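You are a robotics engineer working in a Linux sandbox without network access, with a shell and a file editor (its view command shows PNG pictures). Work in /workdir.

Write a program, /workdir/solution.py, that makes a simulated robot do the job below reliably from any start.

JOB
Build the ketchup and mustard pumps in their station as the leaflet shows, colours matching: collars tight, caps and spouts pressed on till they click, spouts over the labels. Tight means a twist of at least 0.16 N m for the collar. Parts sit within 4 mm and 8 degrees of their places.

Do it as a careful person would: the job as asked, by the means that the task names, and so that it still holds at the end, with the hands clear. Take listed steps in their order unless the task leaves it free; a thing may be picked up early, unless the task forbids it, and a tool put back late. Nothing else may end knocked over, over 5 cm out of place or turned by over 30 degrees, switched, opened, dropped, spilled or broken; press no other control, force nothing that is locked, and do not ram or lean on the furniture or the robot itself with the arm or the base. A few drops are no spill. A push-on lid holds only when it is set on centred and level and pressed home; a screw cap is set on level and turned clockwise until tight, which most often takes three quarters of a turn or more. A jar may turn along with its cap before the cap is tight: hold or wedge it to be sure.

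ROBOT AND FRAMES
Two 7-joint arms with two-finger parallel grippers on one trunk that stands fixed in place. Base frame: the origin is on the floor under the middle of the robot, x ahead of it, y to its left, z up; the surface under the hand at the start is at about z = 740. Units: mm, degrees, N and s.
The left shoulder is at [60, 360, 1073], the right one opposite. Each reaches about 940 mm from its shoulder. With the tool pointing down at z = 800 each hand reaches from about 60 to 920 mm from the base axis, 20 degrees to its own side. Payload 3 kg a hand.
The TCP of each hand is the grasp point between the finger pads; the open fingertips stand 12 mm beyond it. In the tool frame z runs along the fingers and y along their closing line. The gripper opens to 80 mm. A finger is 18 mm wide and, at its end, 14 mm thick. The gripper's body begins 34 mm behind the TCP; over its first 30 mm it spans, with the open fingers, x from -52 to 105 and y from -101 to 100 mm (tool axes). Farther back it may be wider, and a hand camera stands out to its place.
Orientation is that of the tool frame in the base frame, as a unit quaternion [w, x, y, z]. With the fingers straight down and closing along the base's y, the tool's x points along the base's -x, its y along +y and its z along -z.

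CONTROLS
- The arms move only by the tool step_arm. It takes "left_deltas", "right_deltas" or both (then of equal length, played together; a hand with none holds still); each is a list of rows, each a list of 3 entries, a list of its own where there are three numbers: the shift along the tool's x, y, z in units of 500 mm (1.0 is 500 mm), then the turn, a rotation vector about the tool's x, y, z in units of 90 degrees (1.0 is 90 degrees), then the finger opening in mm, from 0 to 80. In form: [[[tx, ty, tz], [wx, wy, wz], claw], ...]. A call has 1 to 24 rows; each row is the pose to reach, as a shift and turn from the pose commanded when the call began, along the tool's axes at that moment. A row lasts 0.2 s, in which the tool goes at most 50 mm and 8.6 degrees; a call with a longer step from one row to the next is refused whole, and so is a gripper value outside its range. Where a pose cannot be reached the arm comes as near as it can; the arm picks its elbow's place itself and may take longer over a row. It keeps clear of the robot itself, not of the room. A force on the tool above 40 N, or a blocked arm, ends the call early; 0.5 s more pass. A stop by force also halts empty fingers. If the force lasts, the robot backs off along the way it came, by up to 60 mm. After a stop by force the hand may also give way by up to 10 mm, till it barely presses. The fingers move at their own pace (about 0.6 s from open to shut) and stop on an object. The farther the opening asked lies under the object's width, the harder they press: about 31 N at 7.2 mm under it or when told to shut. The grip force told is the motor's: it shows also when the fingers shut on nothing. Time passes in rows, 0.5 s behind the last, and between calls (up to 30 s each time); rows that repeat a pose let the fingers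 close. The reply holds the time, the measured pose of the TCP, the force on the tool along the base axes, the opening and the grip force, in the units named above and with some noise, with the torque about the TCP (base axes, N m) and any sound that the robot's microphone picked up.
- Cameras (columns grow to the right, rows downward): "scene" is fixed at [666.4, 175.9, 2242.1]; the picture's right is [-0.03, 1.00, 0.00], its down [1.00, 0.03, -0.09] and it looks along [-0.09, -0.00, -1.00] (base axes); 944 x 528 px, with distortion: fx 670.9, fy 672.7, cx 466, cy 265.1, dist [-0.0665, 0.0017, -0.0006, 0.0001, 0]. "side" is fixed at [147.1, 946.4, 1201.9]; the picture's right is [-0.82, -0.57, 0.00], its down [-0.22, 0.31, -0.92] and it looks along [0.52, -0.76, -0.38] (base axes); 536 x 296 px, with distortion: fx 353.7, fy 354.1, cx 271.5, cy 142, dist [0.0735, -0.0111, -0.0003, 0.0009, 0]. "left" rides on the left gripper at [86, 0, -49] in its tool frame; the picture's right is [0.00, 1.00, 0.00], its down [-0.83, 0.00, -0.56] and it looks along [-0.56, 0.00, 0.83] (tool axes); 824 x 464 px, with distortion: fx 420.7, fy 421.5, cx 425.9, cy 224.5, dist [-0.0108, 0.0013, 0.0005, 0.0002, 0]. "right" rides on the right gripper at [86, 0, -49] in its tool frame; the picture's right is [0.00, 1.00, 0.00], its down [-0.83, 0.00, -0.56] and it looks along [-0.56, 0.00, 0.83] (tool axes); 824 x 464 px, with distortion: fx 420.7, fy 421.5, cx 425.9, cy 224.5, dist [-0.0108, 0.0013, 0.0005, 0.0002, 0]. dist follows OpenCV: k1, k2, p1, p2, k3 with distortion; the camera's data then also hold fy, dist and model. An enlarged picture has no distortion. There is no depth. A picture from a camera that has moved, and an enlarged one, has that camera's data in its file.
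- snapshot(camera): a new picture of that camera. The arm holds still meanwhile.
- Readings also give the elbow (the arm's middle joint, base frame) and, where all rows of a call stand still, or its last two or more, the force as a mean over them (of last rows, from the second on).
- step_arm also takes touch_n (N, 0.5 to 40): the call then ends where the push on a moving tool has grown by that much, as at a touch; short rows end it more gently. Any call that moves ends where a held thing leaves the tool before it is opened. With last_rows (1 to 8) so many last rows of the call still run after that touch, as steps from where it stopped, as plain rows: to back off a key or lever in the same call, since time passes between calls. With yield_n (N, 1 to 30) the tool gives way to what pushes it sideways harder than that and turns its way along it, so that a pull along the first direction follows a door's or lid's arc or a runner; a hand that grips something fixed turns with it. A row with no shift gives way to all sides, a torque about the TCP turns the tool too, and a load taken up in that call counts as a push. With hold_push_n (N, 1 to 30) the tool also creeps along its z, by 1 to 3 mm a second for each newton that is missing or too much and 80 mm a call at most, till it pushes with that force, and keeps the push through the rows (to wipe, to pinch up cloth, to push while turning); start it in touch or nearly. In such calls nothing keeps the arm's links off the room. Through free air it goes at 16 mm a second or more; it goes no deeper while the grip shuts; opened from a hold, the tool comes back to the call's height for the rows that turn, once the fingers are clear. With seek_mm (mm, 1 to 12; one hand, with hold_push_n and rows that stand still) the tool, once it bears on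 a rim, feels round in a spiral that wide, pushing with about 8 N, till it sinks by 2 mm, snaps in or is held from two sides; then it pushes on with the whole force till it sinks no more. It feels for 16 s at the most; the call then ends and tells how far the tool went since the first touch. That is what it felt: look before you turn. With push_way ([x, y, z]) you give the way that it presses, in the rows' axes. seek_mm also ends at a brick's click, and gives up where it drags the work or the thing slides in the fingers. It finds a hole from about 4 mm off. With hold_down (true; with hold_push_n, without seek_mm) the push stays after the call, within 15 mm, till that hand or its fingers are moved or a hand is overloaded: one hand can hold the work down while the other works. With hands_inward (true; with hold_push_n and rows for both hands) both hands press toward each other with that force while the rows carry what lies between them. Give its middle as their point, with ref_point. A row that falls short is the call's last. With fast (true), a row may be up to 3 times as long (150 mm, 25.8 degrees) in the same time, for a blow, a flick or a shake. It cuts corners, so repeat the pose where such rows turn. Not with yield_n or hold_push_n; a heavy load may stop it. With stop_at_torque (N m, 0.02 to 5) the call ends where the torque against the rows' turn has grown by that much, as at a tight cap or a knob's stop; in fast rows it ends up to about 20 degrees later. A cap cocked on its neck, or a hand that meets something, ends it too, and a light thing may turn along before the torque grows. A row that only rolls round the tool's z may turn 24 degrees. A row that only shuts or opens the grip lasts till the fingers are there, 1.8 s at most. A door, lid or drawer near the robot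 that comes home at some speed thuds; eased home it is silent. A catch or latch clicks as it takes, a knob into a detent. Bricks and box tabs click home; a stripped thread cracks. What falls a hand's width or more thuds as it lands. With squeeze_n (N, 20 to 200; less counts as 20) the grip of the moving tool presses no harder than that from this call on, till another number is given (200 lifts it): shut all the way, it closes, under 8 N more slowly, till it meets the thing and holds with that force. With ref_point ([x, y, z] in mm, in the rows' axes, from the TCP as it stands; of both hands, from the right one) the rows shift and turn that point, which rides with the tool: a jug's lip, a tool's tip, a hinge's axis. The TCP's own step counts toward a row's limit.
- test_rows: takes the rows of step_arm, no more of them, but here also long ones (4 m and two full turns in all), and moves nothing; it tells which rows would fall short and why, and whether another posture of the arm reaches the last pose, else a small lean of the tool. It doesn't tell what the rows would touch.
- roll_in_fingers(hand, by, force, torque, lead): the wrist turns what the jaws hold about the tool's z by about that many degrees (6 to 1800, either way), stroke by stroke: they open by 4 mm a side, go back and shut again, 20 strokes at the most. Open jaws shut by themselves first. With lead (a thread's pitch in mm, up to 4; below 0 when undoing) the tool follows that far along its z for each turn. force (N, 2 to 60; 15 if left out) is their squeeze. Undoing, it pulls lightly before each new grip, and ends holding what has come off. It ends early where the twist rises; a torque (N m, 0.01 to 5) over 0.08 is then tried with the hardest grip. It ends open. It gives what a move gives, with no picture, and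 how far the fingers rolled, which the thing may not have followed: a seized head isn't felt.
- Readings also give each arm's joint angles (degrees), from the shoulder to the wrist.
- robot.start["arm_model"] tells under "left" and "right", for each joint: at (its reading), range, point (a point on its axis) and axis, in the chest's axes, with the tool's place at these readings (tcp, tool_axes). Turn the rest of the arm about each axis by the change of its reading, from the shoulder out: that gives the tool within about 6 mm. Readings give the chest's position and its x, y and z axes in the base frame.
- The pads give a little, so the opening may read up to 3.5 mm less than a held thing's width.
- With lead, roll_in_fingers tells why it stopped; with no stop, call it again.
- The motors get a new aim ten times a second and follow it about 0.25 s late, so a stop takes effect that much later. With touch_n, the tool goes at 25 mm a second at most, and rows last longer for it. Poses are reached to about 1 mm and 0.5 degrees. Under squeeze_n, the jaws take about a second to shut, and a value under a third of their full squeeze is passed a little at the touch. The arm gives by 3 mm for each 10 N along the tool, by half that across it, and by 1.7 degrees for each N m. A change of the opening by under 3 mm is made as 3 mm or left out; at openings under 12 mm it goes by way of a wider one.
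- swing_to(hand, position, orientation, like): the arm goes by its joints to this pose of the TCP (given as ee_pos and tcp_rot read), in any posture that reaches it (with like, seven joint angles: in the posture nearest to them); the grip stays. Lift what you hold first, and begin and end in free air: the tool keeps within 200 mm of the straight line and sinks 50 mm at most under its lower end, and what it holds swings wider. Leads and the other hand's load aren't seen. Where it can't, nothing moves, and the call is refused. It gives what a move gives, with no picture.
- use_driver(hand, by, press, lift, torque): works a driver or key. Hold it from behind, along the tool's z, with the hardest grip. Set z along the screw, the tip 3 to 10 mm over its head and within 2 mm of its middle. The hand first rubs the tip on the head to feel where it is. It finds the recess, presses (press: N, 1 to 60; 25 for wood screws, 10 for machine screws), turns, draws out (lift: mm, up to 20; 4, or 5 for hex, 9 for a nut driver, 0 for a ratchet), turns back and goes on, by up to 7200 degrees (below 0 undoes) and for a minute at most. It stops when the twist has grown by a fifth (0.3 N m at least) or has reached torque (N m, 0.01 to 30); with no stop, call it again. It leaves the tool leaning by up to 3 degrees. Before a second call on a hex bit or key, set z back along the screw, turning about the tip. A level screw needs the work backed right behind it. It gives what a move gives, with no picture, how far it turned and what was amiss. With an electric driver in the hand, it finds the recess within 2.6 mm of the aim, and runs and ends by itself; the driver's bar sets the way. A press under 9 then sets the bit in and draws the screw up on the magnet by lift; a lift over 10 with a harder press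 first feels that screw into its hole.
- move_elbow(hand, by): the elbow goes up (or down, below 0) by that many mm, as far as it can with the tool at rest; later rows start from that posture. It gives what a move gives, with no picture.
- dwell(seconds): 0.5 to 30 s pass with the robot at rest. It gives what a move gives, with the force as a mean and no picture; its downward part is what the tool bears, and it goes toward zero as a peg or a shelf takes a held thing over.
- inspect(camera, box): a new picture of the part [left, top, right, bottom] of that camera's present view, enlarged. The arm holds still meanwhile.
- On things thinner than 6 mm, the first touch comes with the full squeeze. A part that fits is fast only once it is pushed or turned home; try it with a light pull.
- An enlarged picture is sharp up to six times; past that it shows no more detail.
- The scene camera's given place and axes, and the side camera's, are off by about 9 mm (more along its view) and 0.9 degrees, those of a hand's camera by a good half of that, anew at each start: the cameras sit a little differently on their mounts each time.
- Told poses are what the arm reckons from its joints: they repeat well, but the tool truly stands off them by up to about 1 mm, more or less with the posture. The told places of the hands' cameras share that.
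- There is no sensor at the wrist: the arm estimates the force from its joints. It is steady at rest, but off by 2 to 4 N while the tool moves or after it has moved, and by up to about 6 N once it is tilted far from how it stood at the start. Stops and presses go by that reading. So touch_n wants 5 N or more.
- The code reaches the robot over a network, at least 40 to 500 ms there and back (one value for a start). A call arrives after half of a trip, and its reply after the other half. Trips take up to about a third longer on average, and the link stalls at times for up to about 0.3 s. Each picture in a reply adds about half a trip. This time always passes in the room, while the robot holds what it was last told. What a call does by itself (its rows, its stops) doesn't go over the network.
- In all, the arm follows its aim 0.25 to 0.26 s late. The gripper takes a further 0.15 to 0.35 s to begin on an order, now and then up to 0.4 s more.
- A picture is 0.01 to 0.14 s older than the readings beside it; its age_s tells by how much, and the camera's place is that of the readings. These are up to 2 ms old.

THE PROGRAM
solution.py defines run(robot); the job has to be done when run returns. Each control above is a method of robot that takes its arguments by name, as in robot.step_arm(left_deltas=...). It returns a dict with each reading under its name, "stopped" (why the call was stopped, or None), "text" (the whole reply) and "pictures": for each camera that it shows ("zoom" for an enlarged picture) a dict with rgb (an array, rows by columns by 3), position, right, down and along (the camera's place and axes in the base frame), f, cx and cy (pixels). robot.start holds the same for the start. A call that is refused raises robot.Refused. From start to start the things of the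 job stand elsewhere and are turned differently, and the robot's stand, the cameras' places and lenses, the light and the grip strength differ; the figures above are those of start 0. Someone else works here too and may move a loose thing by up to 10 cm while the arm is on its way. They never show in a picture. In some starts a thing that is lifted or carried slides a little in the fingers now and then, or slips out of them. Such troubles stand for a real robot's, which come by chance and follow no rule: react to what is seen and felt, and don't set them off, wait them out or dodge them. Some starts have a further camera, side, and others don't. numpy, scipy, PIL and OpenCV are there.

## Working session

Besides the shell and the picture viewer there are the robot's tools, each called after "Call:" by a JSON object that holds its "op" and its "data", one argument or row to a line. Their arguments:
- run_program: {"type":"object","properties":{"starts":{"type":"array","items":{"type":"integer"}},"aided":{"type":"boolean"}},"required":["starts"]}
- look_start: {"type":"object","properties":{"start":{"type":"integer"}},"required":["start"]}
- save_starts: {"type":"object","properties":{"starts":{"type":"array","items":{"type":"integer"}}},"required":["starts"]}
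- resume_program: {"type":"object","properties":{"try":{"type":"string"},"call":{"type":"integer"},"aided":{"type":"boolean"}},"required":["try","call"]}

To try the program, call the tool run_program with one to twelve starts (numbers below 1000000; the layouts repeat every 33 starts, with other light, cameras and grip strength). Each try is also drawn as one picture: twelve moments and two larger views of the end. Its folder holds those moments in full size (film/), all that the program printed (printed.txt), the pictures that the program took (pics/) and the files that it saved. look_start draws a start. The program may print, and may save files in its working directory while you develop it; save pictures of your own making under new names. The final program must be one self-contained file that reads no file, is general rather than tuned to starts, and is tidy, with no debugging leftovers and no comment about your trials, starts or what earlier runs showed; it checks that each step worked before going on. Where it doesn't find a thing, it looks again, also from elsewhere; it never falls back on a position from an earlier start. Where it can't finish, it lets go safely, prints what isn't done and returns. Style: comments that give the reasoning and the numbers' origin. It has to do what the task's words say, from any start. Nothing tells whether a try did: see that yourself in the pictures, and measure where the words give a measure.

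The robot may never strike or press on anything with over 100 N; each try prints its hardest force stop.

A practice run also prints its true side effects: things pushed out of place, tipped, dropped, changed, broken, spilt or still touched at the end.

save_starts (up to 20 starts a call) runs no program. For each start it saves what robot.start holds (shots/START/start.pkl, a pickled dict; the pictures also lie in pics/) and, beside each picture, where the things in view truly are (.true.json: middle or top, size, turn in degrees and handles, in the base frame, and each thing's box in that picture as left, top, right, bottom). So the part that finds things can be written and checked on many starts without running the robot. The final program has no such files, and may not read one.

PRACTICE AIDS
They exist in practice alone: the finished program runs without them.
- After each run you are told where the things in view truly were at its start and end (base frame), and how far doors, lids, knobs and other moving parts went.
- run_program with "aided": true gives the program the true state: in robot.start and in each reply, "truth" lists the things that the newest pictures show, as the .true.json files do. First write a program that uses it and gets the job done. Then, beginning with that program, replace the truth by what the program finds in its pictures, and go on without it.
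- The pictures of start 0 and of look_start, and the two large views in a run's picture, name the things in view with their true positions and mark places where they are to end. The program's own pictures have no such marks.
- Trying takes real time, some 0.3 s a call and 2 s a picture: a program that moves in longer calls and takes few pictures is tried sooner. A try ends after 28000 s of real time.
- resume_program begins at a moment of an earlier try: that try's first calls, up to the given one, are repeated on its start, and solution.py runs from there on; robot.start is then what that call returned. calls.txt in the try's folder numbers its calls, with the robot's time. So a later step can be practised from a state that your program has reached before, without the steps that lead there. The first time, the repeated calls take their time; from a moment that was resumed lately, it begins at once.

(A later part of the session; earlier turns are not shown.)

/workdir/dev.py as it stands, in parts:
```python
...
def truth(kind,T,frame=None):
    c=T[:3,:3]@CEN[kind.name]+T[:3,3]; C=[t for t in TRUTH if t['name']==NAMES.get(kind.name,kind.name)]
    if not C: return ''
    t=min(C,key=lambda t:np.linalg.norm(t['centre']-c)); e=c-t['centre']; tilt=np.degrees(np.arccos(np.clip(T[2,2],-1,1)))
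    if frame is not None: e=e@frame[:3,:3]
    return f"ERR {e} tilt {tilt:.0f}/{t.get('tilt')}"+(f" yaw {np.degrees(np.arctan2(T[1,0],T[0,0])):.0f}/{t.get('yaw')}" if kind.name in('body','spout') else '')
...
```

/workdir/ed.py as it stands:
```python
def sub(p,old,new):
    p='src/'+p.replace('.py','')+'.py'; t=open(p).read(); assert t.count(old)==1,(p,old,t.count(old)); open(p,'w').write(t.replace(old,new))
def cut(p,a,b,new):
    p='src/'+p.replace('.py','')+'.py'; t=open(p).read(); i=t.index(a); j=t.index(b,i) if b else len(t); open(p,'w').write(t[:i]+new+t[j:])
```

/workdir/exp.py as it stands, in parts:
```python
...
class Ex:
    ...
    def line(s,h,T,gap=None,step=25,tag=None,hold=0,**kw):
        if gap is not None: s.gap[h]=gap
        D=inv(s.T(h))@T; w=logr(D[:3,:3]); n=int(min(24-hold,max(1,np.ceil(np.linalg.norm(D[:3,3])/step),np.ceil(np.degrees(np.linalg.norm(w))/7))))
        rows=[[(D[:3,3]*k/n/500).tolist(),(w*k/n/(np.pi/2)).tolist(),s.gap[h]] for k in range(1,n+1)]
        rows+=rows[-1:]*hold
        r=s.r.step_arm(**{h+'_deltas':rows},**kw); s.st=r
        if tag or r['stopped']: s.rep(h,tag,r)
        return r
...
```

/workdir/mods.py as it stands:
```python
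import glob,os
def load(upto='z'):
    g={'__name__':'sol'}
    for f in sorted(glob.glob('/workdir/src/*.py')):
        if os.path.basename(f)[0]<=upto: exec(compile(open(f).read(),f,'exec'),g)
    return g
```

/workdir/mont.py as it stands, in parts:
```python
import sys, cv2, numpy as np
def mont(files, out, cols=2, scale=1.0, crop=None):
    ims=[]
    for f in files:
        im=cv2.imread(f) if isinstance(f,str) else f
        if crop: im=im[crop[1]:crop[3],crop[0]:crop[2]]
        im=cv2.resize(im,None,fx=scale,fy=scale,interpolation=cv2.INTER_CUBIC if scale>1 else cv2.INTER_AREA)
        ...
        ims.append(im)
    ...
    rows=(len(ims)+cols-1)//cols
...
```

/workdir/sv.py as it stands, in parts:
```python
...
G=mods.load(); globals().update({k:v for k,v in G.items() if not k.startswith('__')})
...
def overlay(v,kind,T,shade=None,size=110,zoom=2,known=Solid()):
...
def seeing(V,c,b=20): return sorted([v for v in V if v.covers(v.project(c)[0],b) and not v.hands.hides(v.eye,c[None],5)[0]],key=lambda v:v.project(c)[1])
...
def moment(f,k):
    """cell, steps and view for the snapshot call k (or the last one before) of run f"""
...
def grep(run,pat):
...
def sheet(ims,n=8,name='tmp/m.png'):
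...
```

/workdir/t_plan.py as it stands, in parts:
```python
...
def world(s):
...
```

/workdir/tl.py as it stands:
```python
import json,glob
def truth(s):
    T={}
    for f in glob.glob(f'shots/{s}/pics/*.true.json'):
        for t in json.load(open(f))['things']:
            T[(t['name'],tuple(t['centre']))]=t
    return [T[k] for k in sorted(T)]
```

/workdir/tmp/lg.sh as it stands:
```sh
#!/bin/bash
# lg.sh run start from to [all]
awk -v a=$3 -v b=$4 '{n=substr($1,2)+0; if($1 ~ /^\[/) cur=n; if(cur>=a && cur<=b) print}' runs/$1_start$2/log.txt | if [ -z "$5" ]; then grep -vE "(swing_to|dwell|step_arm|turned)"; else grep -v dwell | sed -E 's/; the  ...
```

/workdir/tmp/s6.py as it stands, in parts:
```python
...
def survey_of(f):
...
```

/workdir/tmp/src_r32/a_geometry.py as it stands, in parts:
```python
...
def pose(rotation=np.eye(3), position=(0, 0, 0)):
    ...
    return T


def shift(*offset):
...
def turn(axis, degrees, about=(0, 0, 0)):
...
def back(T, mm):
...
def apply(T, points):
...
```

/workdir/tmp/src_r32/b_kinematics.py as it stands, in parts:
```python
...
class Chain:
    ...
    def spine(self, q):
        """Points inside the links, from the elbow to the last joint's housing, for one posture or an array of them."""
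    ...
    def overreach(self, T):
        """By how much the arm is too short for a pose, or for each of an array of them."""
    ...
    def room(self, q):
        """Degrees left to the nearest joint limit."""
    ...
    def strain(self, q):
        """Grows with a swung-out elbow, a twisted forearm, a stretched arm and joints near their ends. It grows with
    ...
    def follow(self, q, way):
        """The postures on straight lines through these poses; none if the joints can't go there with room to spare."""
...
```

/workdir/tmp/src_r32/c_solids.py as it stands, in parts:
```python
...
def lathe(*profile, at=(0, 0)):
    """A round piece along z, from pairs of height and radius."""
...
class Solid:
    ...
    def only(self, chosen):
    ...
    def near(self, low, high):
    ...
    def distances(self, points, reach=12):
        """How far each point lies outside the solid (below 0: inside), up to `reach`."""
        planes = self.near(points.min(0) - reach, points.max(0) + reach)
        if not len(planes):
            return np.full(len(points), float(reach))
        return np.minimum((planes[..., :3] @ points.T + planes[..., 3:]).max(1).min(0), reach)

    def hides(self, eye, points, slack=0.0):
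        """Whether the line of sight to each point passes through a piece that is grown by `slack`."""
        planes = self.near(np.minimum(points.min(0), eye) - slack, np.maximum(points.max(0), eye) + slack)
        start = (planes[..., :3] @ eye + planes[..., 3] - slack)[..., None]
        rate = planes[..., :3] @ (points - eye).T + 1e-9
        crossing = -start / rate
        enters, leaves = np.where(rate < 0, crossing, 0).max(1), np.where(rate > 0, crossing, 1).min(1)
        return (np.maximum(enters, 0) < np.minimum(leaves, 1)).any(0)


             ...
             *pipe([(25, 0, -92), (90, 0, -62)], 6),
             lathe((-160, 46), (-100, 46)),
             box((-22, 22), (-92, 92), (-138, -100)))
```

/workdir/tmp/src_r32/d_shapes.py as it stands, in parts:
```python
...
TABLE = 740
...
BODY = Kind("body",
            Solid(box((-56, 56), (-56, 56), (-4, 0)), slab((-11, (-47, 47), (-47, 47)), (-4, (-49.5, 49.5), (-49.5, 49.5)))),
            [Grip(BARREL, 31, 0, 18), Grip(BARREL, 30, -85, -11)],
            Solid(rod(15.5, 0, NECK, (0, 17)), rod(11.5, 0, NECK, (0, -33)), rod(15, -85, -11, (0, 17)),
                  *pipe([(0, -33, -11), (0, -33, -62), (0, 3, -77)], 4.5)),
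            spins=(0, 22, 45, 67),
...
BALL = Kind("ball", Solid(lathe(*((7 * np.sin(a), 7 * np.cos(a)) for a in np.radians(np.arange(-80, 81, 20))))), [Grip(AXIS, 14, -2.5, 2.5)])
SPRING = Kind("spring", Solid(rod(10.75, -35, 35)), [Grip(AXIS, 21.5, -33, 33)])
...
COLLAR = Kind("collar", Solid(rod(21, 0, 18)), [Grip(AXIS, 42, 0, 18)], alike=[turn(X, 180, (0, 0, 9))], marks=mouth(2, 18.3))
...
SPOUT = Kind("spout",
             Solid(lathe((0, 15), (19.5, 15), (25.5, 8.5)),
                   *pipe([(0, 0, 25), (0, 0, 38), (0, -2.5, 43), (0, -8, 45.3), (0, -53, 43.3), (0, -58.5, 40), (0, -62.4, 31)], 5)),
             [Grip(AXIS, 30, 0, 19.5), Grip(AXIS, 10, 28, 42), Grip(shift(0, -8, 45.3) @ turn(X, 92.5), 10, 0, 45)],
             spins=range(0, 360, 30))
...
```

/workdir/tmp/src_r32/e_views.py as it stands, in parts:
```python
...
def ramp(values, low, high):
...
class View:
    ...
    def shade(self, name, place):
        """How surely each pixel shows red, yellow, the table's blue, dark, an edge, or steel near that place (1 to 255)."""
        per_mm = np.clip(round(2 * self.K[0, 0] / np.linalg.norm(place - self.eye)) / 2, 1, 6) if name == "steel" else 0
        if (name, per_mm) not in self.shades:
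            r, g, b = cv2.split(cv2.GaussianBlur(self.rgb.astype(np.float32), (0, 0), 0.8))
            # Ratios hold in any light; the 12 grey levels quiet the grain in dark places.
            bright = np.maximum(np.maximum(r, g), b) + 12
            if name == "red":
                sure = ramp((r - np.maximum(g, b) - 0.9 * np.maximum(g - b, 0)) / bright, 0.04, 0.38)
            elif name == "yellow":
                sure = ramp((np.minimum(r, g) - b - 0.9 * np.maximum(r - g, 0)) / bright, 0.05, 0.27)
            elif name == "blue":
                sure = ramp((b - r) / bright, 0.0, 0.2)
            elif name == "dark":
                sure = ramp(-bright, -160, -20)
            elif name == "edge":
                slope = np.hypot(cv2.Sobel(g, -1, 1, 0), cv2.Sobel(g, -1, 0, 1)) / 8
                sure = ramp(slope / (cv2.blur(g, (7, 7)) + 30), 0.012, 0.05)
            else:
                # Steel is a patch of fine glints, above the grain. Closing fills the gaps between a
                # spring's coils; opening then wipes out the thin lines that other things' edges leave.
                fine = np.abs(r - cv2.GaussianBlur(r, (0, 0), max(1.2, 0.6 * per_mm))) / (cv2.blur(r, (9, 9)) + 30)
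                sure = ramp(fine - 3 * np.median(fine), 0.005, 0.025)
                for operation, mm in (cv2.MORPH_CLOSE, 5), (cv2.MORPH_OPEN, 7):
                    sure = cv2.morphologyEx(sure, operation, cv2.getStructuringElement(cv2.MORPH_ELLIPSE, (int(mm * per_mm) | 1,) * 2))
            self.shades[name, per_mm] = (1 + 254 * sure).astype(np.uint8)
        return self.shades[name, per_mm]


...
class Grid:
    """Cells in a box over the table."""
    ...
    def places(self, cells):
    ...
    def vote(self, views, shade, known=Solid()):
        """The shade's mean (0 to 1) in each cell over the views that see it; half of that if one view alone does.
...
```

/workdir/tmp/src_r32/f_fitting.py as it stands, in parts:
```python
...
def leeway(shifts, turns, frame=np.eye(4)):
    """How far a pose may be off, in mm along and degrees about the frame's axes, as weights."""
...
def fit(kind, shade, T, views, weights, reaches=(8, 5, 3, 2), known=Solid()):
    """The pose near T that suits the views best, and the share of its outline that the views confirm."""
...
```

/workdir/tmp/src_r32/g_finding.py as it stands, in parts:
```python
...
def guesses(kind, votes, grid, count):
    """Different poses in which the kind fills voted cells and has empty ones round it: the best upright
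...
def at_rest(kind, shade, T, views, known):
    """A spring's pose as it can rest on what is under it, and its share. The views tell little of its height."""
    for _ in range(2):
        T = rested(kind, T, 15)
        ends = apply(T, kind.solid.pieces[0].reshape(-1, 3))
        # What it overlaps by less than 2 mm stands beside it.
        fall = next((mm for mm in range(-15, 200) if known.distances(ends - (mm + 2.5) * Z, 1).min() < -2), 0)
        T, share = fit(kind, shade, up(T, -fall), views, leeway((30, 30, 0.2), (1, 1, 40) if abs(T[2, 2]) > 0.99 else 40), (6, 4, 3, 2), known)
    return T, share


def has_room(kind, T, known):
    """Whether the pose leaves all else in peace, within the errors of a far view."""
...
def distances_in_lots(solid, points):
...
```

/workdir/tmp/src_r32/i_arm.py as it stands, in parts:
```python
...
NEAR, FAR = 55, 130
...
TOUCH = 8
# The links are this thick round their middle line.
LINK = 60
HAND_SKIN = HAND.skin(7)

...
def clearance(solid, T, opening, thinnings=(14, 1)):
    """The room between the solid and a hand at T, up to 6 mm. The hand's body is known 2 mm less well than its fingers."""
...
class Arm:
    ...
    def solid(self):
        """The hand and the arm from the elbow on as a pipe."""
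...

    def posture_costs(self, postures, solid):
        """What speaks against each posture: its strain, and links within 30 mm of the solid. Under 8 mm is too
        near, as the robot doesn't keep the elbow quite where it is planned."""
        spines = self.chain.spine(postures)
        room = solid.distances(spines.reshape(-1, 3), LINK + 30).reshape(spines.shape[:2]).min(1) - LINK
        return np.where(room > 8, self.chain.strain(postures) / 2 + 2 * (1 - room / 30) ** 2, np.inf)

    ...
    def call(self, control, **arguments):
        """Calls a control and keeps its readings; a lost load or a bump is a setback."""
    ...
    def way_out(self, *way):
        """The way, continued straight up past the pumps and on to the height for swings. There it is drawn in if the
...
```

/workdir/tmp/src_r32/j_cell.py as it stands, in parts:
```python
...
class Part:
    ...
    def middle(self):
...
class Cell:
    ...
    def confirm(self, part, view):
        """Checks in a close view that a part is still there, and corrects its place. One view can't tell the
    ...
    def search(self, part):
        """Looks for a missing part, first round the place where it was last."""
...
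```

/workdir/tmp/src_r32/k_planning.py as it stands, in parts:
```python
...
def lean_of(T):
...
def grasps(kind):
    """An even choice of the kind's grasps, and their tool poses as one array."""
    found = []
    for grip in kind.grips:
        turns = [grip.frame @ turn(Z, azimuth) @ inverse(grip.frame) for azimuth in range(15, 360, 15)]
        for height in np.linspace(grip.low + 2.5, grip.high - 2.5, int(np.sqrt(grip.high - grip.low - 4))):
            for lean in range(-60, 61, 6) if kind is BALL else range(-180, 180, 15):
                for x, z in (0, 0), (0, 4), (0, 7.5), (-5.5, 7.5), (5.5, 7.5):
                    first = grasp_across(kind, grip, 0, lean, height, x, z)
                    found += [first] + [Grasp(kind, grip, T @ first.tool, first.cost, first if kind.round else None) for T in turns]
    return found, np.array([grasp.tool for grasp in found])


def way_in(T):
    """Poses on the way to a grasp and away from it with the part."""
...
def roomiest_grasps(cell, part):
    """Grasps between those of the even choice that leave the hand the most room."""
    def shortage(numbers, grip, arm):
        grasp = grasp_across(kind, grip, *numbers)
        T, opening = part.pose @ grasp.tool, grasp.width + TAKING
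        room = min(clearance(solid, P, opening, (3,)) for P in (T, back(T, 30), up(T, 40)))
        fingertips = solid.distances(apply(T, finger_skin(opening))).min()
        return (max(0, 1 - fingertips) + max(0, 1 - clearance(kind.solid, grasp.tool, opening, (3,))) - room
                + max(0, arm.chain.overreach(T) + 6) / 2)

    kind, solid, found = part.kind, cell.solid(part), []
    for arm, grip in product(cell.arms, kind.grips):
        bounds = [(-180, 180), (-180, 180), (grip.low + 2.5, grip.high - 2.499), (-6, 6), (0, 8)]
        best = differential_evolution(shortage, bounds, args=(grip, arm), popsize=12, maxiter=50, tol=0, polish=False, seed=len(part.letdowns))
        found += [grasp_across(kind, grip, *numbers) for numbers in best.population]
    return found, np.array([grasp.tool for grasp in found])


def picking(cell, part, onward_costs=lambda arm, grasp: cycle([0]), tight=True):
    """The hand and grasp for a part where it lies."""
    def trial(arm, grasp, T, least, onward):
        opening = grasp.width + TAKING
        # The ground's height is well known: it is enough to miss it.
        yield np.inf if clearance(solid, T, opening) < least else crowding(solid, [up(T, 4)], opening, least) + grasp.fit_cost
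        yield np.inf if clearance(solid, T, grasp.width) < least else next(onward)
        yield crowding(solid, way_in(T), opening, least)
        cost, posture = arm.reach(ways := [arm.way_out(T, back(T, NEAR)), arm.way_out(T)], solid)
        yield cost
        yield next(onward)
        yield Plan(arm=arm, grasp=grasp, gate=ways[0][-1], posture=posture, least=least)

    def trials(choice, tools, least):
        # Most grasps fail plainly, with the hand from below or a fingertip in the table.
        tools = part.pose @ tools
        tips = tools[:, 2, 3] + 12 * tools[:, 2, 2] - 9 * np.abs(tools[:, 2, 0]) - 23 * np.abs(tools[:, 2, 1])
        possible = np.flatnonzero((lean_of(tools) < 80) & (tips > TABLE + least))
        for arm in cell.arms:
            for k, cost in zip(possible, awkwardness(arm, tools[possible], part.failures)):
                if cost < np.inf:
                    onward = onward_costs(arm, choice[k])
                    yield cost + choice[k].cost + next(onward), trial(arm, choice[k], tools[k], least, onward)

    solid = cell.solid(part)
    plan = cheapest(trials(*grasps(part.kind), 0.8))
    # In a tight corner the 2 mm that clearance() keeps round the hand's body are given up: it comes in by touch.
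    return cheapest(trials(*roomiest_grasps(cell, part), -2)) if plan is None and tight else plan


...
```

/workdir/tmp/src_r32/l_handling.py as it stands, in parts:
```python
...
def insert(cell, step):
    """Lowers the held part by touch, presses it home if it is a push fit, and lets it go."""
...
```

```bash
cd /workdir; cp -r src tmp/src_c9a; python - <<'E'
from ed import *
sub('e_views.py','''                sure = ramp(fine - 3 * np.median(fine), 0.005, 0.025)
''','''                sure = ramp(fine - 3 * np.median(fine), 0.005, 0.025)
                # Where a soft lens blurs the glints, it still shows as a narrow grey patch on the table's blue.
                warmth = cv2.GaussianBlur((r - b) / bright, (0, 0), 0.7 * per_mm)
                warmer = cv2.morphologyEx(warmth, cv2.MORPH_TOPHAT, np.ones((int(35 * per_mm),) * 2))
                sure = np.maximum(sure, ramp(warmer - np.median(warmer), 0.05, 0.15) * ramp(-warmth, -0.35, -0.25))
''')
E
cd runs; L=($(ls -d 030_* 031_* 032_*)); cd ..; (python tmp/s6.py ${L[@]:0:15} > tmp/new1 2>&1 &  python tmp/s6.py ${L[@]:15} > tmp/new2 2>&1; wait); cat tmp/new1 tmp/new2
```

```text
030_start0 0.75 e0.8 t1/0; 0.55 e2.1 t1/0; 16s
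030_start12 0.70 e1.1 t0/0; 0.57 e1.6 t0/90; 18s
030_start14 0.62 e1.1 t0/0; 0.59 e0.7 t1/0; 19s
030_start2 0.52 e1.4 t1/0; 19s
030_start23 0.74 e1.0 t1/0; 0.61 e1.9 t0/90; 19s
030_start3 0.72 e1.4 t1/0; 0.66 e0.5 t1/0; 17s
030_start5 0.61 e1.0 t1/0; 0.47 e1.1 t1/0; 19s
030_start7 0.70 e1.5 t1/0; 0.60 e0.7 t1/0; 17s
030_start8 0.76 e0.3 t1/0; 0.62 e2.2 t1/90; 13s
030_start9 0.72 e0.8 t1/0; 0.56 e0.5 t1/0; 16s
031_start1 0.67 e0.7 t1/0; 0.57 e1.7 t2/75; 17s
031_start11 0.70 e0.6 t1/0; 0.48 e1.9 t0/34; 13s
031_start13 0.67 e0.5 t0/0; 0.54 e0.6 t0/0; 17s
031_start15 0.73 e0.8 t1/0; 0.72 e1.1 t1/0; 16s
031_start18 0.78 e0.3 t1/0; 0.58 e0.5 t0/0; 16s
031_start23 0.74 e1.0 t1/0; 0.54 e1.8 t2/90; 16s
031_start4 0.78 e1.4 t0/0; 0.72 e1.4 t2/0; 18s
031_start7 0.71 e1.7 t1/0; 0.61 e0.6 t1/0; 17s
031_start8 0.79 e0.2 t2/0; 0.63 e2.6 t1/90; 16s
031_start9 0.73 e0.5 t1/0; 0.57 e0.4 t0/0; 18s
032_start19 0.55 e0.5 t1/0; 0.59 e1.0 t2/0; 18s
032_start20 0.76 e0.5 t1/0; 0.75 e0.6 t1/0; 18s
032_start21 0.75 e0.2 t0/0; 0.68 e0.6 t2/0; 15s
032_start22 0.80 e1.2 t0/0; 0.76 e1.5 t1/0; 17s
032_start24 0.78 e1.1 t1/0; 0.73 e1.2 t1/0; 15s
032_start25 0.69 e0.5 t1/0; 0.48 e1.4 t1/0; 18s
032_start26 0.74 e0.3 t0/0; 0.72 e0.6 t0/0; 17s
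032_start27 0.78 e1.3 t1/0; 0.55 e0.6 t1/0; 13s
032_start28 0.80 e1.2 t1/0; 0.79 e0.7 t1/0; 14s
032_start29 0.60 e1.0 t1/0; 0.55 e0.6 t1/0; 17s
```

```bash
cd /workdir; W=150 tmp/lg.sh 030 2 0 260 | grep -E "found steel"; cat > tmp/s7.py <<'E'
import sys; sys.path.insert(0,'.'); sys.path.insert(0,'tmp')
from s6 import *
f=sys.argv[1]; cell,V=survey_of(f); s=int(f.split('start')[1])%33
for p in cell.parts:
    if p.kind in (BALL,SPRING): p.place=None
known=cell.solid(); ims=[]
grid=Grid((*(cell.low-40),TABLE+2),(*cell.high,TABLE+140),4); votes=grid.vote(V,'steel',known)
cells = np.argwhere(votes > 0.3); votes[tuple(cells[distances_in_lots(known, grid.places(cells)) < 2].T)] = 0
for t in tl.truth(s):
  if t['name']=='spring':
    print(t); c=np.array(t['centre']); T=shift(c)
    print(at_rest(SPRING,'steel',T,V,known)); i=grid.cells(c); print((votes[i[0],i[1],:20].T*100).round())
    for v in seeing(V,c,-20)[:8]: ims+=[overlay(v,SPRING,T,known=known),overlay(v,SPRING,T,'steel',known=known)]
for g in guesses(SPRING,votes,grid,8): print(g[:3,3],g[:3,2])
sheet(ims,8)
E
python tmp/s7.py 030_start2
```

```text
[79 103s] found steel spring [ 515.1 -236.8  749.8] [-100.    -2.7    0.6] 0.66 ERR [ 1.1  0.2 -1.2] tilt 90/90
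[79 103s] found steel spring [588.8 379.2 780.7] [  -1.9    1.7 -100. ] 0.47 ERR [-0.2  1.2 -2.3] tilt 179/0
[79 103s] found steel ball [812.5  -5.1 747. ] [  0.   0. 100.] 0.8 ERR [-0.5 -0.1  0. ] tilt 0/97
[79 103s] found steel ball [673.  -38.7 747. ] [  0.   0. 100.] 0.71 ERR [-1.   0.3  0. ] tilt 0/0
[79 103s] found steel ball [536.1  97.  747. ] [  0.   0. 100.] 0.71 ERR [-0.9  0.   0. ] tilt 0/0
[79 103s] found steel ball [859.  549.9 747. ] [  0.   0. 100.] 0.66 ERR [-1.   0.9  0. ] tilt 0/0
[232 413s] found steel spring [ 512.9 -237.2  750.5] [-99.9  -3.   -2.5] 0.65 ERR [-1.1 -0.2 -0.5] tilt 91/90
{'name': 'spring', 'centre': [514.0, -237.0, 751.0], 'size': [22.0, 21.0, 70.0], 'yaw': -88.0, 'tilt': 90, 'foot_top_z': [735.0, 766.0]}
(array([[   1. ,    0. ,    0. ,  511.1],
       [  -0. ,    1. ,    0. , -235.3],
       [  -0. ,   -0. ,    1. ,  775.1],
       [   0. ,    0. ,    0. ,    1. ]]), np.float64(0.097770266458823))
[100. 100. 100.  99.  98.  95.  74.  57.  53.  39.  29.  18.  16.  13.  11.  16.  13.  10.   8.   7.]
{'name': 'spring', 'centre': [589.0, 378.0, 783.0], 'size': [22.0, 21.0, 70.0], 'yaw': -19.0, 'tilt': 0, 'foot_top_z': [748.0, 818.0], 'box': [670, 86, 746, 143]}
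(array([[  1. ,   0.1,  -0. , 587.8],
       [ -0.1,   1. ,  -0. , 378.7],
       [  0. ,   0. ,   1. , 783.2],
       [  0. ,   0. ,   0. ,   1. ]]), np.float64(0.5285873324594802))
[  0.   0.  99.  93.  93.  89.  96.  96.  96.  96.  97.  96.  98.  98. 100.  96. 100. 100.  97.  90.]
[588. 376. 786.] [0. 0. 1.]
[ 512. -236.  750.] [-1.   0.1 -0. ]
[588. 376. 786.] [ 0.1 -0.1 -1. ]
[ 512. -236.  750.] [ 1.   0.  -0.1]
[612. 512. 782.] [ 0.7 -0.1  0.7]
[624. 516. 802.] [0.5 0.2 0.8]
[612. 512. 782.] [-0.5 -0.1 -0.9]
[624. 520. 798.] [-0.5 -0.1 -0.9]
```

View /workdir/tmp/m.png

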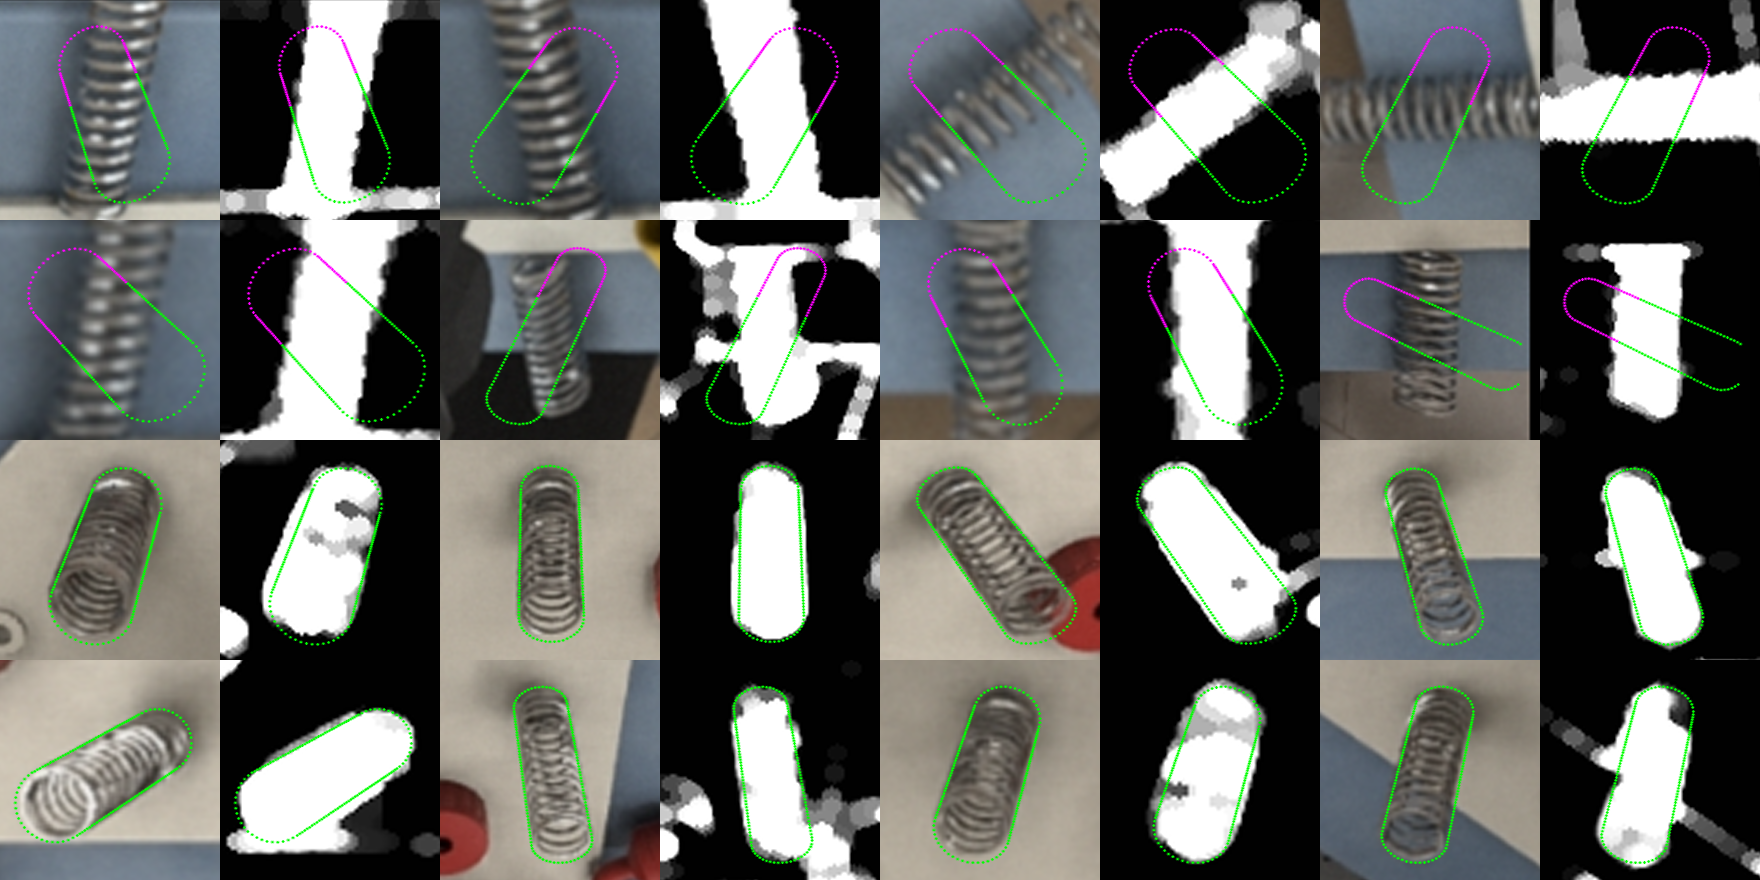

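```bash
cd /workdir; cat > tmp/s8.py <<'E'
import sys; sys.path.insert(0,'.'); sys.path.insert(0,'tmp')
from s6 import *
f=sys.argv[1]; cell,V=survey_of(f); s=int(f.split('start')[1])%33
for p in cell.parts:
    if p.kind in (BALL,SPRING): p.place=None
known=cell.solid(); T=shift(512,-236,750)@turn(Y,90)
T,sh=fit(SPRING,'steel',T,V,leeway(30,40),(10,8,5,3),known); print(T,sh)
T2,sh=at_rest(SPRING,'steel',T,V,known); print(T2,sh,has_room(SPRING,T2,known))
for k in range(len(known.pieces)):
    d=known.only(np.arange(len(known.pieces))==k).distances(apply(T,SPRING.skin)).min()
    if d<5: print(k,known.low[k],known.high[k],d)
E
python tmp/s8.py 030_start2
```

```text
[[   0.    -0.     1.   515.8]
 [  -0.1    1.     0.  -236.8]
 [  -1.    -0.1    0.   749.9]
 [   0.     0.     0.     1. ]] 0.5792087219028309
[[   0.2    0.1    1.   517.3]
 [  -0.5    0.8    0.  -236.7]
 [  -0.8   -0.5    0.2  757. ]
 [   0.     0.     0.     1. ]] 0.24113796824383146 True
9 [ 545.2 -354.5  740. ] [ 829.8 -109.1  748. ] -3.2413849106936823
17 [  487. -2000.     0.] [2000. 2000.  740.] -0.5613824721355059
```

```bash
cd /workdir; python - <<'E'
from ed import *
sub('g_finding.py','''        ends = apply(T, kind.solid.pieces[0].reshape(-1, 3))
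        # What it overlaps by less than 2 mm stands beside it.
''','''        # What it overlaps by less than 2 mm is beside it, and so is what a lying one overlaps by 7 mm of its end.
        ends = apply(T, kind.solid.pieces[0].reshape(-1, 3) * [1, 1, 0.85 + 0.15 * abs(T[2, 2])])
''')
E
(python tmp/s6.py 030_start2 030_start12 030_start23 030_start8 > tmp/new1 2>&1 &  python tmp/s6.py 031_start1 031_start11 031_start23 031_start8 > tmp/new2 2>&1; wait); cat tmp/new1 tmp/new2; grep -h "confirm steel spring" runs/03[12]*/log.txt | cut -c1-150 | head -50
```

```text
030_start2 0.57 e2.3 t0/90; 0.52 e1.4 t1/0; 15s
030_start12 0.70 e1.1 t0/0; 0.55 e1.4 t3/90; 16s
030_start23 0.74 e1.0 t1/0; 0.61 e1.9 t0/90; 12s
030_start8 0.76 e0.3 t1/0; 0.59 e1.7 t1/90; 9s
031_start1 0.67 e0.7 t1/0; 0.54 e0.4 t1/75; 14s
031_start11 0.70 e0.6 t1/0; 0.50 e2.4 t0/34; 11s
031_start23 0.74 e1.0 t1/0; 0.54 e1.8 t2/90; 10s
031_start8 0.79 e0.2 t2/0; 0.54 e1.5 t2/90; 10s
[183 362s] confirm steel spring [669.1 221.7 760.7] 0.33 moved [0.  1.8 0. ] ERR [ 1.   1.9 -1.4] tilt 73/75
[205 409s] confirm steel spring [481.9 -72.8 775. ] 0.81 moved [ 0.  -0.3  0. ] ERR [ 0.1 -0.8  0. ] tilt 0/0
[167 268s] confirm steel spring [707.6 192.3 775. ] 0.83 moved [0.  0.2 0. ] ERR [-0.9  0.4  0. ] tilt 0/0
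[186 299s] confirm steel spring [738.2 -53.7 774.6] 0.56 moved [ 0.  -0.6  0. ] ERR [-0.7  1.2  0.2] tilt 146/34
[164 289s] confirm steel spring [529.8 364.1 775. ] 0.68 moved [0.  2.3 0. ] ERR [-0.8  0.   0. ] tilt 0/0
[183 325s] confirm steel spring [ 630.9 -328.6  783.3] 0.6 moved [-0.  -0.2 -0. ] ERR [ 0.1  0.4 -0.3] tilt 0/0
[223 534s] confirm steel spring [823.  103.9 775. ] 0.67 moved [0.  0.4 0. ] ERR [-0.   0.1  0. ] tilt 180/0
[245 596s] confirm steel spring [824.1 103.8 775. ] 0.69 moved [-0.   0.6 -0. ] ERR [1.  0.1 0.3] tilt 0/0
[265 659s] confirm steel spring [563.  -43.6 775. ] 0.69 moved [ 0.  -0.3  0. ] ERR [-1.1 -0.5  0. ] tilt 0/0
[165 281s] confirm steel spring [506.9 189.1 775. ] 0.76 moved [-0.  -0.2 -0. ] ERR [ 0.1 -0.  -0. ] tilt 180/0
[183 309s] confirm steel spring [ 558.4 -285.7  782.7] 0.53 moved [-0.   0.4  0. ] ERR [-0.2  0.3  0.4] tilt 180/0
[165 275s] confirm steel spring [770.2  88.1 775. ] 0.76 moved [-0.  0.  0.] ERR [ 0.9 -0.6  0.3] tilt 0/0
[183 311s] confirm steel spring [ 528.3 -453.   752.1] 0.34 moved [0.  0.7 0. ] ERR [-2.6  0.7  0.4] tilt 93/90
[162 336s] confirm steel spring [791.4 438.6 775. ] 0.52 moved [ 0.  -0.3  0. ] ERR [ 0.9 -1.2  0. ] tilt 0/0
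[183 385s] confirm steel spring [ 832.2 -217.4  775. ] 0.76 moved [0.  0.1 0. ] ERR [-2.2 -0.1  0. ] tilt 180/0
[85 139s] confirm steel spring hidden ERR [-0.2 -0.7  0.1] tilt 180/0
[221 360s] confirm steel spring [503.8  32.2 775. ] 0.81 moved [-0.   0.2  0. ] ERR [-1.8 -0.9  0. ] tilt 180/0
[240 388s] confirm steel spring [ 809.8 -120.9  775. ] 0.82 moved [-0.   0.7 -0. ] ERR [ 0.3 -0.9 -0. ] tilt 0/0
[324 643s] confirm steel spring [520.7 497.3 751.4] 0.42 moved [-0.  -1.1  0. ] ERR [-1.4 -0.7 -1.2] tilt 88/90
[344 681s] confirm steel spring [ 572.  -334.9  775. ] 0.73 moved [0.  0.6 0. ] ERR [0.  0.1 0. ] tilt 0/0
[219 393s] confirm steel spring [773.7 340.4 783.1] 0.68 moved [ 0.  -0.4  0. ] ERR [ 1.3  0.6 -0.1] tilt 180/0
[237 417s] confirm steel spring [548.2 151.4 775. ] 0.78 moved [-0.  -0.1 -0. ] ERR [-0.1 -0.6 -0. ] tilt 0/0
[84 141s] confirm steel spring hidden ERR [ 0.3 -0.4 -0.1] tilt 180/0
[199 329s] confirm steel spring [651.8 122.7 775. ] 0.66 moved [0. 0. 0.] ERR [ 0.2 -0.9  0. ] tilt 0/0
[218 360s] confirm steel spring [ 814.9 -143.3  775. ] 0.77 moved [ 0.1 -0.5  0. ] ERR [-0.   0.3  0. ] tilt 180/0
[200 475s] confirm steel spring [887.6  28.4 775. ] 0.8 moved [ 0.  -1.5  0. ] ERR [-0.1 -1.5 -0.1] tilt 180/0
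[224 534s] confirm steel spring [ 554.4 -101.8  775. ] 0.84 moved [0.  0.4 0. ] ERR [-0.4  0.2  0. ] tilt 0/0
[170 271s] confirm steel spring [597.1 107.  775. ] 0.77 moved [0.  0.2 0. ] ERR [-0.1  0.   0. ] tilt 0/0
[189 298s] confirm steel spring [ 639.9 -197.7  775.1] 0.82 moved [0.  0.9 0. ] ERR [-0.3  0.1 -0.1] tilt 180/0
[169 305s] confirm steel spring [871.2 159.6 775. ] 0.75 moved [ 0.  1. -0.] ERR [-1.2 -0.2  0.3] tilt 180/0
[187 334s] confirm steel spring [862.8  25.6 775. ] 0.85 moved [0.1 0.  0.1] ERR [1.  1.2 0.6] tilt 180/0
[213 544s] confirm steel spring [806.7 108.  775. ] 0.71 moved [0.  0.2 0. ] ERR [-1.3 -0.1 -0. ] tilt 0/0
[231 608s] confirm steel spring [593.9  85.8 775. ] 0.65 moved [-0.   0.5 -0. ] ERR [-0.8  0.9  0.2] tilt 0/0
[200 390s] confirm steel spring [608.  441.5 783.5] 0.53 moved [-0. -0. -0.] ERR [ 1.1 -0.2 -0.5] tilt 0/0
[221 431s] confirm steel spring [786.5 -31.5 775. ] 0.67 moved [ 0.  -0.6  0. ] ERR [-0.7  0.2  0. ] tilt 0/0
[170 291s] confirm steel spring [528.6  -2.7 775. ] 0.77 moved [ 0.   0.1 -0. ] ERR [ 0.3  0.3 -0. ] tilt 0/0
[189 321s] confirm steel spring [ 815.1 -240.4  775. ] 0.77 moved [0.  0.7 0. ] ERR [-0.1  0.6  0. ] tilt 0/0
[247 476s] confirm steel spring [839.  169.1 775. ] 0.72 moved [-0. -0. -0.] ERR [-0.3 -1.3  0.1] tilt 0/0
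[266 508s] confirm steel spring [763.5 -71.4 782.9] 0.63 moved [-0.  -0.1  0. ] ERR [-0.3 -0.6  0.1] tilt 0/0
[322 558s] confirm steel spring [551.  142.1 775. ] 0.77 moved [ 0.  -0.9  0. ] ERR [-1. -1.  0.] tilt 180/0
[231 683s] confirm steel spring [562.6 134.4 782.6] 0.44 moved [0.  0.3 0. ] ERR [-0.6  0.4  0.4] tilt 180/0
[248 744s] confirm steel spring [ 525.7 -369.9  775. ] 0.57 moved [0. 0. 0.] ERR [-0.1 -0.9  0. ] tilt 0/0
```

```bash
cd /workdir; cat > tmp/s9.py <<'E'
import sys; sys.path.insert(0,'.')
from sv import *
G['truth']=lambda k,T,F=None:dev.truth(k,T,F) if hasattr(dev,'truth') else ''
G['log']=lambda *a:print(f[:3],f[9:],*a[2:])
for f,k,l in list(grep(sys.argv[1],'confirm steel spring \[')):
    cell,steps,v=moment(f,k); c=np.array([float(x) for x in re.search(r'spring \[(.*?)\]',l)[1].split()])
    cell.room=Solid(*cell.room.pieces,shades=['steel']+['']*(len(cell.room.pieces)-1))
    part=min((p for p in cell.parts if p.kind is SPRING and p.pose is not None),key=lambda p:np.linalg.norm(p.middle-c))
    try: cell.confirm(part,v)
    except Exception as e: print('EXC',e)
E
grep -n "def truth" -A14 dev.py | head -30; python tmp/s9.py 031 > tmp/o1 2>&1 & python tmp/s9.py 032 | cut -c1-130; wait; cut -c1-130 tmp/o1
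```

```text
28:def truth(kind,T,frame=None):
29-    c=T[:3,:3]@CEN[kind.name]+T[:3,3]; C=[t for t in TRUTH if t['name']==NAMES.get(kind.name,kind.name)]
30-    if not C: return ''
31-    t=min(C,key=lambda t:np.linalg.norm(t['centre']-c)); e=c-t['centre']; tilt=np.degrees(np.arccos(np.clip(T[2,2],-1,1)))
32-    if frame is not None: e=e@frame[:3,:3]
33-    return f"ERR {e} tilt {tilt:.0f}/{t.get('tilt')}"+(f" yaw {np.degrees(np.arctan2(T[1,0],T[0,0])):.0f}/{t.get('yaw')}" if kind.name in('body','spout') else '')
34-class Recorder:
35-    def __init__(s,robot):
36-        s.robot=robot; s.start=robot.start; s.Refused=robot.Refused; s.f=open('rec.pkl','wb'); pickle.dump(('start',{},pack(s.start)),s.f)
37-    def __getattr__(s,name):
38-        def call(**kw):
39-            if 'cell' in LIVE:
40-                S=state(LIVE['cell'],LIVE.get('steps',[]))
41-                if S['room'] is LIVE.get('room'): S['room']=None
42-                else: LIVE['room']=S['room']
032 19 [651.8 122.7 775. ] 0.66 moved [0. 0. 0.] ERR [ 0.2 -0.9  0. ] tilt 0/0
032 19 [ 814.9 -143.4  775. ] 0.75 moved [ 0.1 -0.5  0. ] ERR [-0.   0.4  0. ] tilt 180/0
032 20 [887.6  28.3 775. ] 0.84 moved [ 0.  -1.5  0. ] ERR [-0.1 -1.4 -0.1] tilt 180/0
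032 20 [ 554.4 -101.8  775. ] 0.84 moved [0.  0.4 0. ] ERR [-0.4  0.2  0. ] tilt 0/0
032 21 [597.1 107.  775. ] 0.77 moved [0.  0.2 0. ] ERR [-0.1  0.   0. ] tilt 0/0
032 21 [ 639.9 -197.7  775.1] 0.82 moved [0.  0.9 0. ] ERR [-0.3  0.1 -0.1] tilt 180/0
032 22 [871.2 159.6 775. ] 0.75 moved [ 0.  1. -0.] ERR [-1.2 -0.2  0.3] tilt 180/0
032 22 [862.8  25.6 775. ] 0.85 moved [0.1 0.  0.1] ERR [1.  1.2 0.6] tilt 180/0
032 24 [806.7 108.  775. ] 0.71 moved [0.  0.2 0. ] ERR [-1.3 -0.1 -0. ] tilt 0/0
032 24 [593.9  85.9 775. ] 0.65 moved [-0.   0.5 -0. ] ERR [-0.8  0.9  0.2] tilt 0/0
032 25 [607.9 441.5 783.5] 0.51 moved [-0. -0. -0.] ERR [ 1.1 -0.2 -0.5] tilt 0/0
032 25 [786.6 -31.5 775. ] 0.76 moved [-0.  -0.6  0. ] ERR [-0.7  0.2  0. ] tilt 0/0
032 26 [528.6  -2.7 775. ] 0.77 moved [ 0.   0.1 -0. ] ERR [ 0.3  0.3 -0. ] tilt 0/0
032 26 [ 815.1 -240.4  775. ] 0.79 moved [0.  0.7 0. ] ERR [-0.1  0.6  0. ] tilt 0/0
032 27 [839.  169.2 775. ] 0.78 moved [-0.  0. -0.] ERR [-0.3 -1.2  0.1] tilt 0/0
032 27 [763.5 -71.5 782.9] 0.6 moved [-0.  -0.2  0. ] ERR [-0.3 -0.7  0.1] tilt 0/0
032 28 [551.  142.1 775. ] 0.79 moved [ 0.  -0.9  0. ] ERR [-1. -1.  0.] tilt 180/0
032 29 [562.6 134.4 782.6] 0.44 moved [0.  0.3 0. ] ERR [-0.6  0.4  0.4] tilt 180/0
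032 29 [ 525.7 -369.9  775. ] 0.57 moved [0. 0. 0.] ERR [-0.1 -0.9  0. ] tilt 0/0
/workdir/tmp/s9.py:5: SyntaxWarning: invalid escape sequence '\['
  for f,k,l in list(grep(sys.argv[1],'confirm steel spring \[')):
031 1 [669.1 221.7 760.7] 0.33 moved [0.  1.8 0. ] ERR [ 1.   1.9 -1.4] tilt 73/75
031 1 [481.9 -72.8 775. ] 0.82 moved [ 0.  -0.3  0. ] ERR [ 0.1 -0.8  0. ] tilt 0/0
031 11 [707.6 192.3 775. ] 0.83 moved [0.  0.2 0. ] ERR [-0.9  0.4  0. ] tilt 0/0
031 11 [738.1 -53.7 774.6] 0.56 moved [ 0.  -0.7  0. ] ERR [-0.7  1.2  0.2] tilt 146/34
031 13 [529.8 364.  775. ] 0.7 moved [0.  2.3 0. ] ERR [-0.8  0.   0. ] tilt 0/0
031 13 [ 630.9 -328.6  783.3] 0.6 moved [-0.  -0.1 -0. ] ERR [ 0.1  0.4 -0.3] tilt 0/0
031 15 [823.  103.9 775. ] 0.68 moved [-0.   0.5  0. ] ERR [-0.   0.1  0. ] tilt 180/0
031 15 [824.1 103.8 775. ] 0.69 moved [-0.   0.6 -0. ] ERR [1.  0.1 0.3] tilt 0/0
031 15 [563.  -43.6 775. ] 0.73 moved [ 0.  -0.3  0. ] ERR [-1.1 -0.5  0. ] tilt 0/0
031 18 [506.9 189.1 775. ] 0.77 moved [-0.  -0.2 -0. ] ERR [ 0.1 -0.  -0. ] tilt 180/0
031 18 [ 558.3 -285.8  782.7] 0.48 moved [-0.   0.2  0. ] ERR [-0.2  0.2  0.4] tilt 180/0
031 23 [770.2  88.1 775. ] 0.76 moved [-0.  0.  0.] ERR [ 0.9 -0.6  0.3] tilt 0/0
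031 23 [ 528.3 -452.9  752.1] 0.31 moved [0.  0.8 0. ] ERR [-2.6  0.7  0.4] tilt 93/90
031 4 [791.3 438.7 775. ] 0.53 moved [ 0.  -0.2  0. ] ERR [ 0.9 -1.1  0. ] tilt 0/0
031 4 [ 832.2 -217.4  775. ] 0.78 moved [0.  0.1 0. ] ERR [-2.2 -0.1  0. ] tilt 180/0
031 7 [503.8  32.2 775. ] 0.82 moved [-0.   0.2  0. ] ERR [-1.8 -0.8  0. ] tilt 180/0
031 7 [ 809.8 -120.9  775. ] 0.82 moved [-0.   0.7 -0. ] ERR [ 0.3 -0.9 -0. ] tilt 0/0
031 8 [520.7 497.3 751.4] 0.42 moved [-0.  -1.1  0. ] ERR [-1.4 -0.7 -1.2] tilt 88/90
031 8 [ 572.  -334.9  775. ] 0.73 moved [0.  0.6 0. ] ERR [0.  0.1 0. ] tilt 0/0
031 9 [773.7 340.4 783.1] 0.68 moved [ 0.  -0.4  0. ] ERR [ 1.3  0.6 -0.1] tilt 180/0
031 9 [548.2 151.4 775. ] 0.78 moved [-0.  -0.1 -0. ] ERR [-0.1 -0.6 -0. ] tilt 0/0/workdir/tmp/s9.py:5: SyntaxWarning: invalid escape sequence '\['
  for f,k,l in list(grep(sys.argv[1],'confirm steel spring \[')):
```

```bash
cd /workdir; python - <<'E'
from ed import *
sub('c_solids.py','''    def hides(self''','''    def far_distances(self, points, reach):
        """The same for points well outside, where the way round a piece's rim is the longer one."""
        planes = self.near(points.min(0) - reach, points.max(0) + reach)
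        heights = np.maximum(planes[..., :3] @ points.T + planes[..., 3:], 0)
        return np.hypot(heights[:, :-2].max(1), heights[:, -2:].max(1)).min(0, initial=reach)

    def hides(self''')
sub('c_solids.py','''        if not len(planes):
            return np.full(len(points), float(reach))
        return np.minimum((planes[..., :3] @ points.T + planes[..., 3:]).max(1).min(0), reach)
''','''        return (planes[..., :3] @ points.T + planes[..., 3:]).max(1).min(0, initial=reach)
''')
sub('c_solids.py','lathe((-160, 46), (-100, 46))','lathe((-160, 44), (-100, 44))')
cut('i_arm.py','    def posture_costs(','    def call(','''    def link_room(self, postures, solid):
        """The room between the links and the solid in each posture, up to 30 mm."""
        spines = self.chain.spine(postures)
        return solid.far_distances(spines.reshape(-1, 3), LINK + 30).reshape(spines.shape[:2]).min(1) - LINK

    def posture_costs(self, postures, solid, least):
        room = self.link_room(postures, solid)
        return np.where(room > least, self.chain.strain(postures) / 2 + 2 * (1 - room / 30) ** 2, np.inf)

    def postures(self, T, solid, least=LINK_ROOM):
        """Up to three different postures for T, the best first."""
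        options, chosen = self.chain.postures(T), []
        costs = self.posture_costs(options, solid, least) if len(options) else []
        for k in np.argsort(costs)[:40]:
            if len(chosen) < 3 and costs[k] < np.inf and all(np.abs(options[k] - q).max() > 0.3 for q in chosen):
                chosen.append(options[k])
        return chosen

    def reach(self, ways, solid, least=LINK_ROOM):
        """For ways of poses that start alike: the cost of following them all from one posture, and the posture
        in which the first way then ends. An easy posture costs nothing."""
        best = np.inf, None
        for q in self.postures(ways[0][0], solid, least) if self.chain.overreach(np.concatenate(ways)).max() < 0 else []:
            if best[0] > 0.5 and all(paths := [self.chain.follow(q, way) for way in ways]):
                cost = max(0, self.posture_costs(np.vstack([q, *paths]), solid, least).max() - 0.4)
                best = (cost, paths[0][-1]) if cost < best[0] else best
        return best

''')
sub('i_arm.py','''# The links are this thick round their middle line.
LINK = 60
''','''# The links lie within this distance of their middle line, the wrist with 10 mm to spare. They are given more
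# room than that, as the robot doesn't keep the elbow quite where it is planned.
LINK, LINK_ROOM = 60, 8
''')
sub('k_planning.py','''        return (max(0, 1 - fingertips) + max(0, 1 - clearance(kind.solid, grasp.tool, opening, (3,))) - room
                + max(0, arm.chain.overreach(T) + 6) / 2)
''','''        links = arm.link_room(postures, solid).max() if len(postures := arm.chain.postures(T)) else -20
        return (max(0, 1 - fingertips) + max(0, 1 - clearance(kind.solid, grasp.tool, opening, (3,))) - room
                + max(0, arm.chain.overreach(T) + 2) + max(0, LINK_ROOM - links) / 4)
''')
sub('k_planning.py','''    kind, solid, found = part.kind, cell.solid(part), []
    for arm, grip in product(cell.arms, kind.grips):
''','''    kind, solid, found = part.kind, cell.solid(part), []
    arms = [arm for arm in cell.arms if arm.chain.overreach(part.pose @ grasps(kind)[1]).min() < 10]
    for arm, grip in product(arms, kind.grips):
''')
sub('k_planning.py','''    return found, np.array([grasp.tool for grasp in found])


def picking''','''    return found, np.reshape([grasp.tool for grasp in found], (-1, 4, 4))


def picking''')
sub('k_planning.py','''[arm.way_out(T, back(T, NEAR)), arm.way_out(T)], solid)''','''[arm.way_out(T, back(T, NEAR)), arm.way_out(T)], solid, LINK_ROOM if least > 0 else -4)''')
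sub('k_planning.py','''    # In a tight corner the 2 mm that clearance() keeps round the hand's body are given up: it comes in by touch.''','''    # In a tight corner the spare room round the hand's body and the links is given up: the hand comes in by touch.''')
E
cat > tmp/a7.py <<'E'
import sys; sys.path.insert(0,'.')
from t_plan import *
def enum(s,xy,gone=(BODY,)):
    cell=world(s); part=min((p for p in cell.parts if p.pose is not None),key=lambda p:np.linalg.norm(p.middle[:2]-xy))
    for p in cell.parts:
        if p.kind in gone and p is not part: p.place=None
    for seed in range(4):
        t=time.time(); part.letdowns=[0*Z]*seed; p=picking(cell,part)
        print(s,part,p and (round(p.cost,1),p.least,round(lean_of(part.pose@p.grasp.tool)),round(clearance(cell.solid(part),part.pose@p.grasp.tool,p.grasp.width+9),1),np.degrees(p.posture).round()),'%.0fs'%(time.time()-t),flush=True)
if sys.argv[1]=='a': enum(24,(877,-111),(BODY,SPOUT)); enum(24,(934,474),(BODY,))
else: enum(20,(808,-67),(BODY,COLLAR)); enum(29,(842,-28),(BODY,))
E
python tmp/a7.py a > tmp/o1 & python tmp/a7.py b; wait; cat tmp/o1
```

```text
20 steel ball None 27s
20 steel ball None 28s
20 steel ball None 23s
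20 steel ball None 22s
29 steel ball None 28s
29 steel ball None 26s
29 steel ball None 20s
29 steel ball None 22s
24 steel ball None 13s
24 steel ball None 14s
24 steel ball None 10s
24 steel ball None 10s
24 red cap (np.float64(4.1), -2, 33, np.float64(3.9), array([ -44.,   46.,   47.,   82.,  -33.,   34., -182.])) 18s
24 red cap (np.float64(4.1), -2, 33, np.float64(4.1), array([ -46.,   48.,   50.,   82.,  -37.,   36., -181.])) 16s
24 red cap (np.float64(4.2), -2, 33, np.float64(3.9), array([ -45.,   47.,   49.,   82.,  -36.,   35., -181.])) 14s
24 red cap (np.float64(4.2), -2, 33, np.float64(3.8), array([ -44.,   46.,   46.,   82.,  -33.,   33., -182.])) 15s
```

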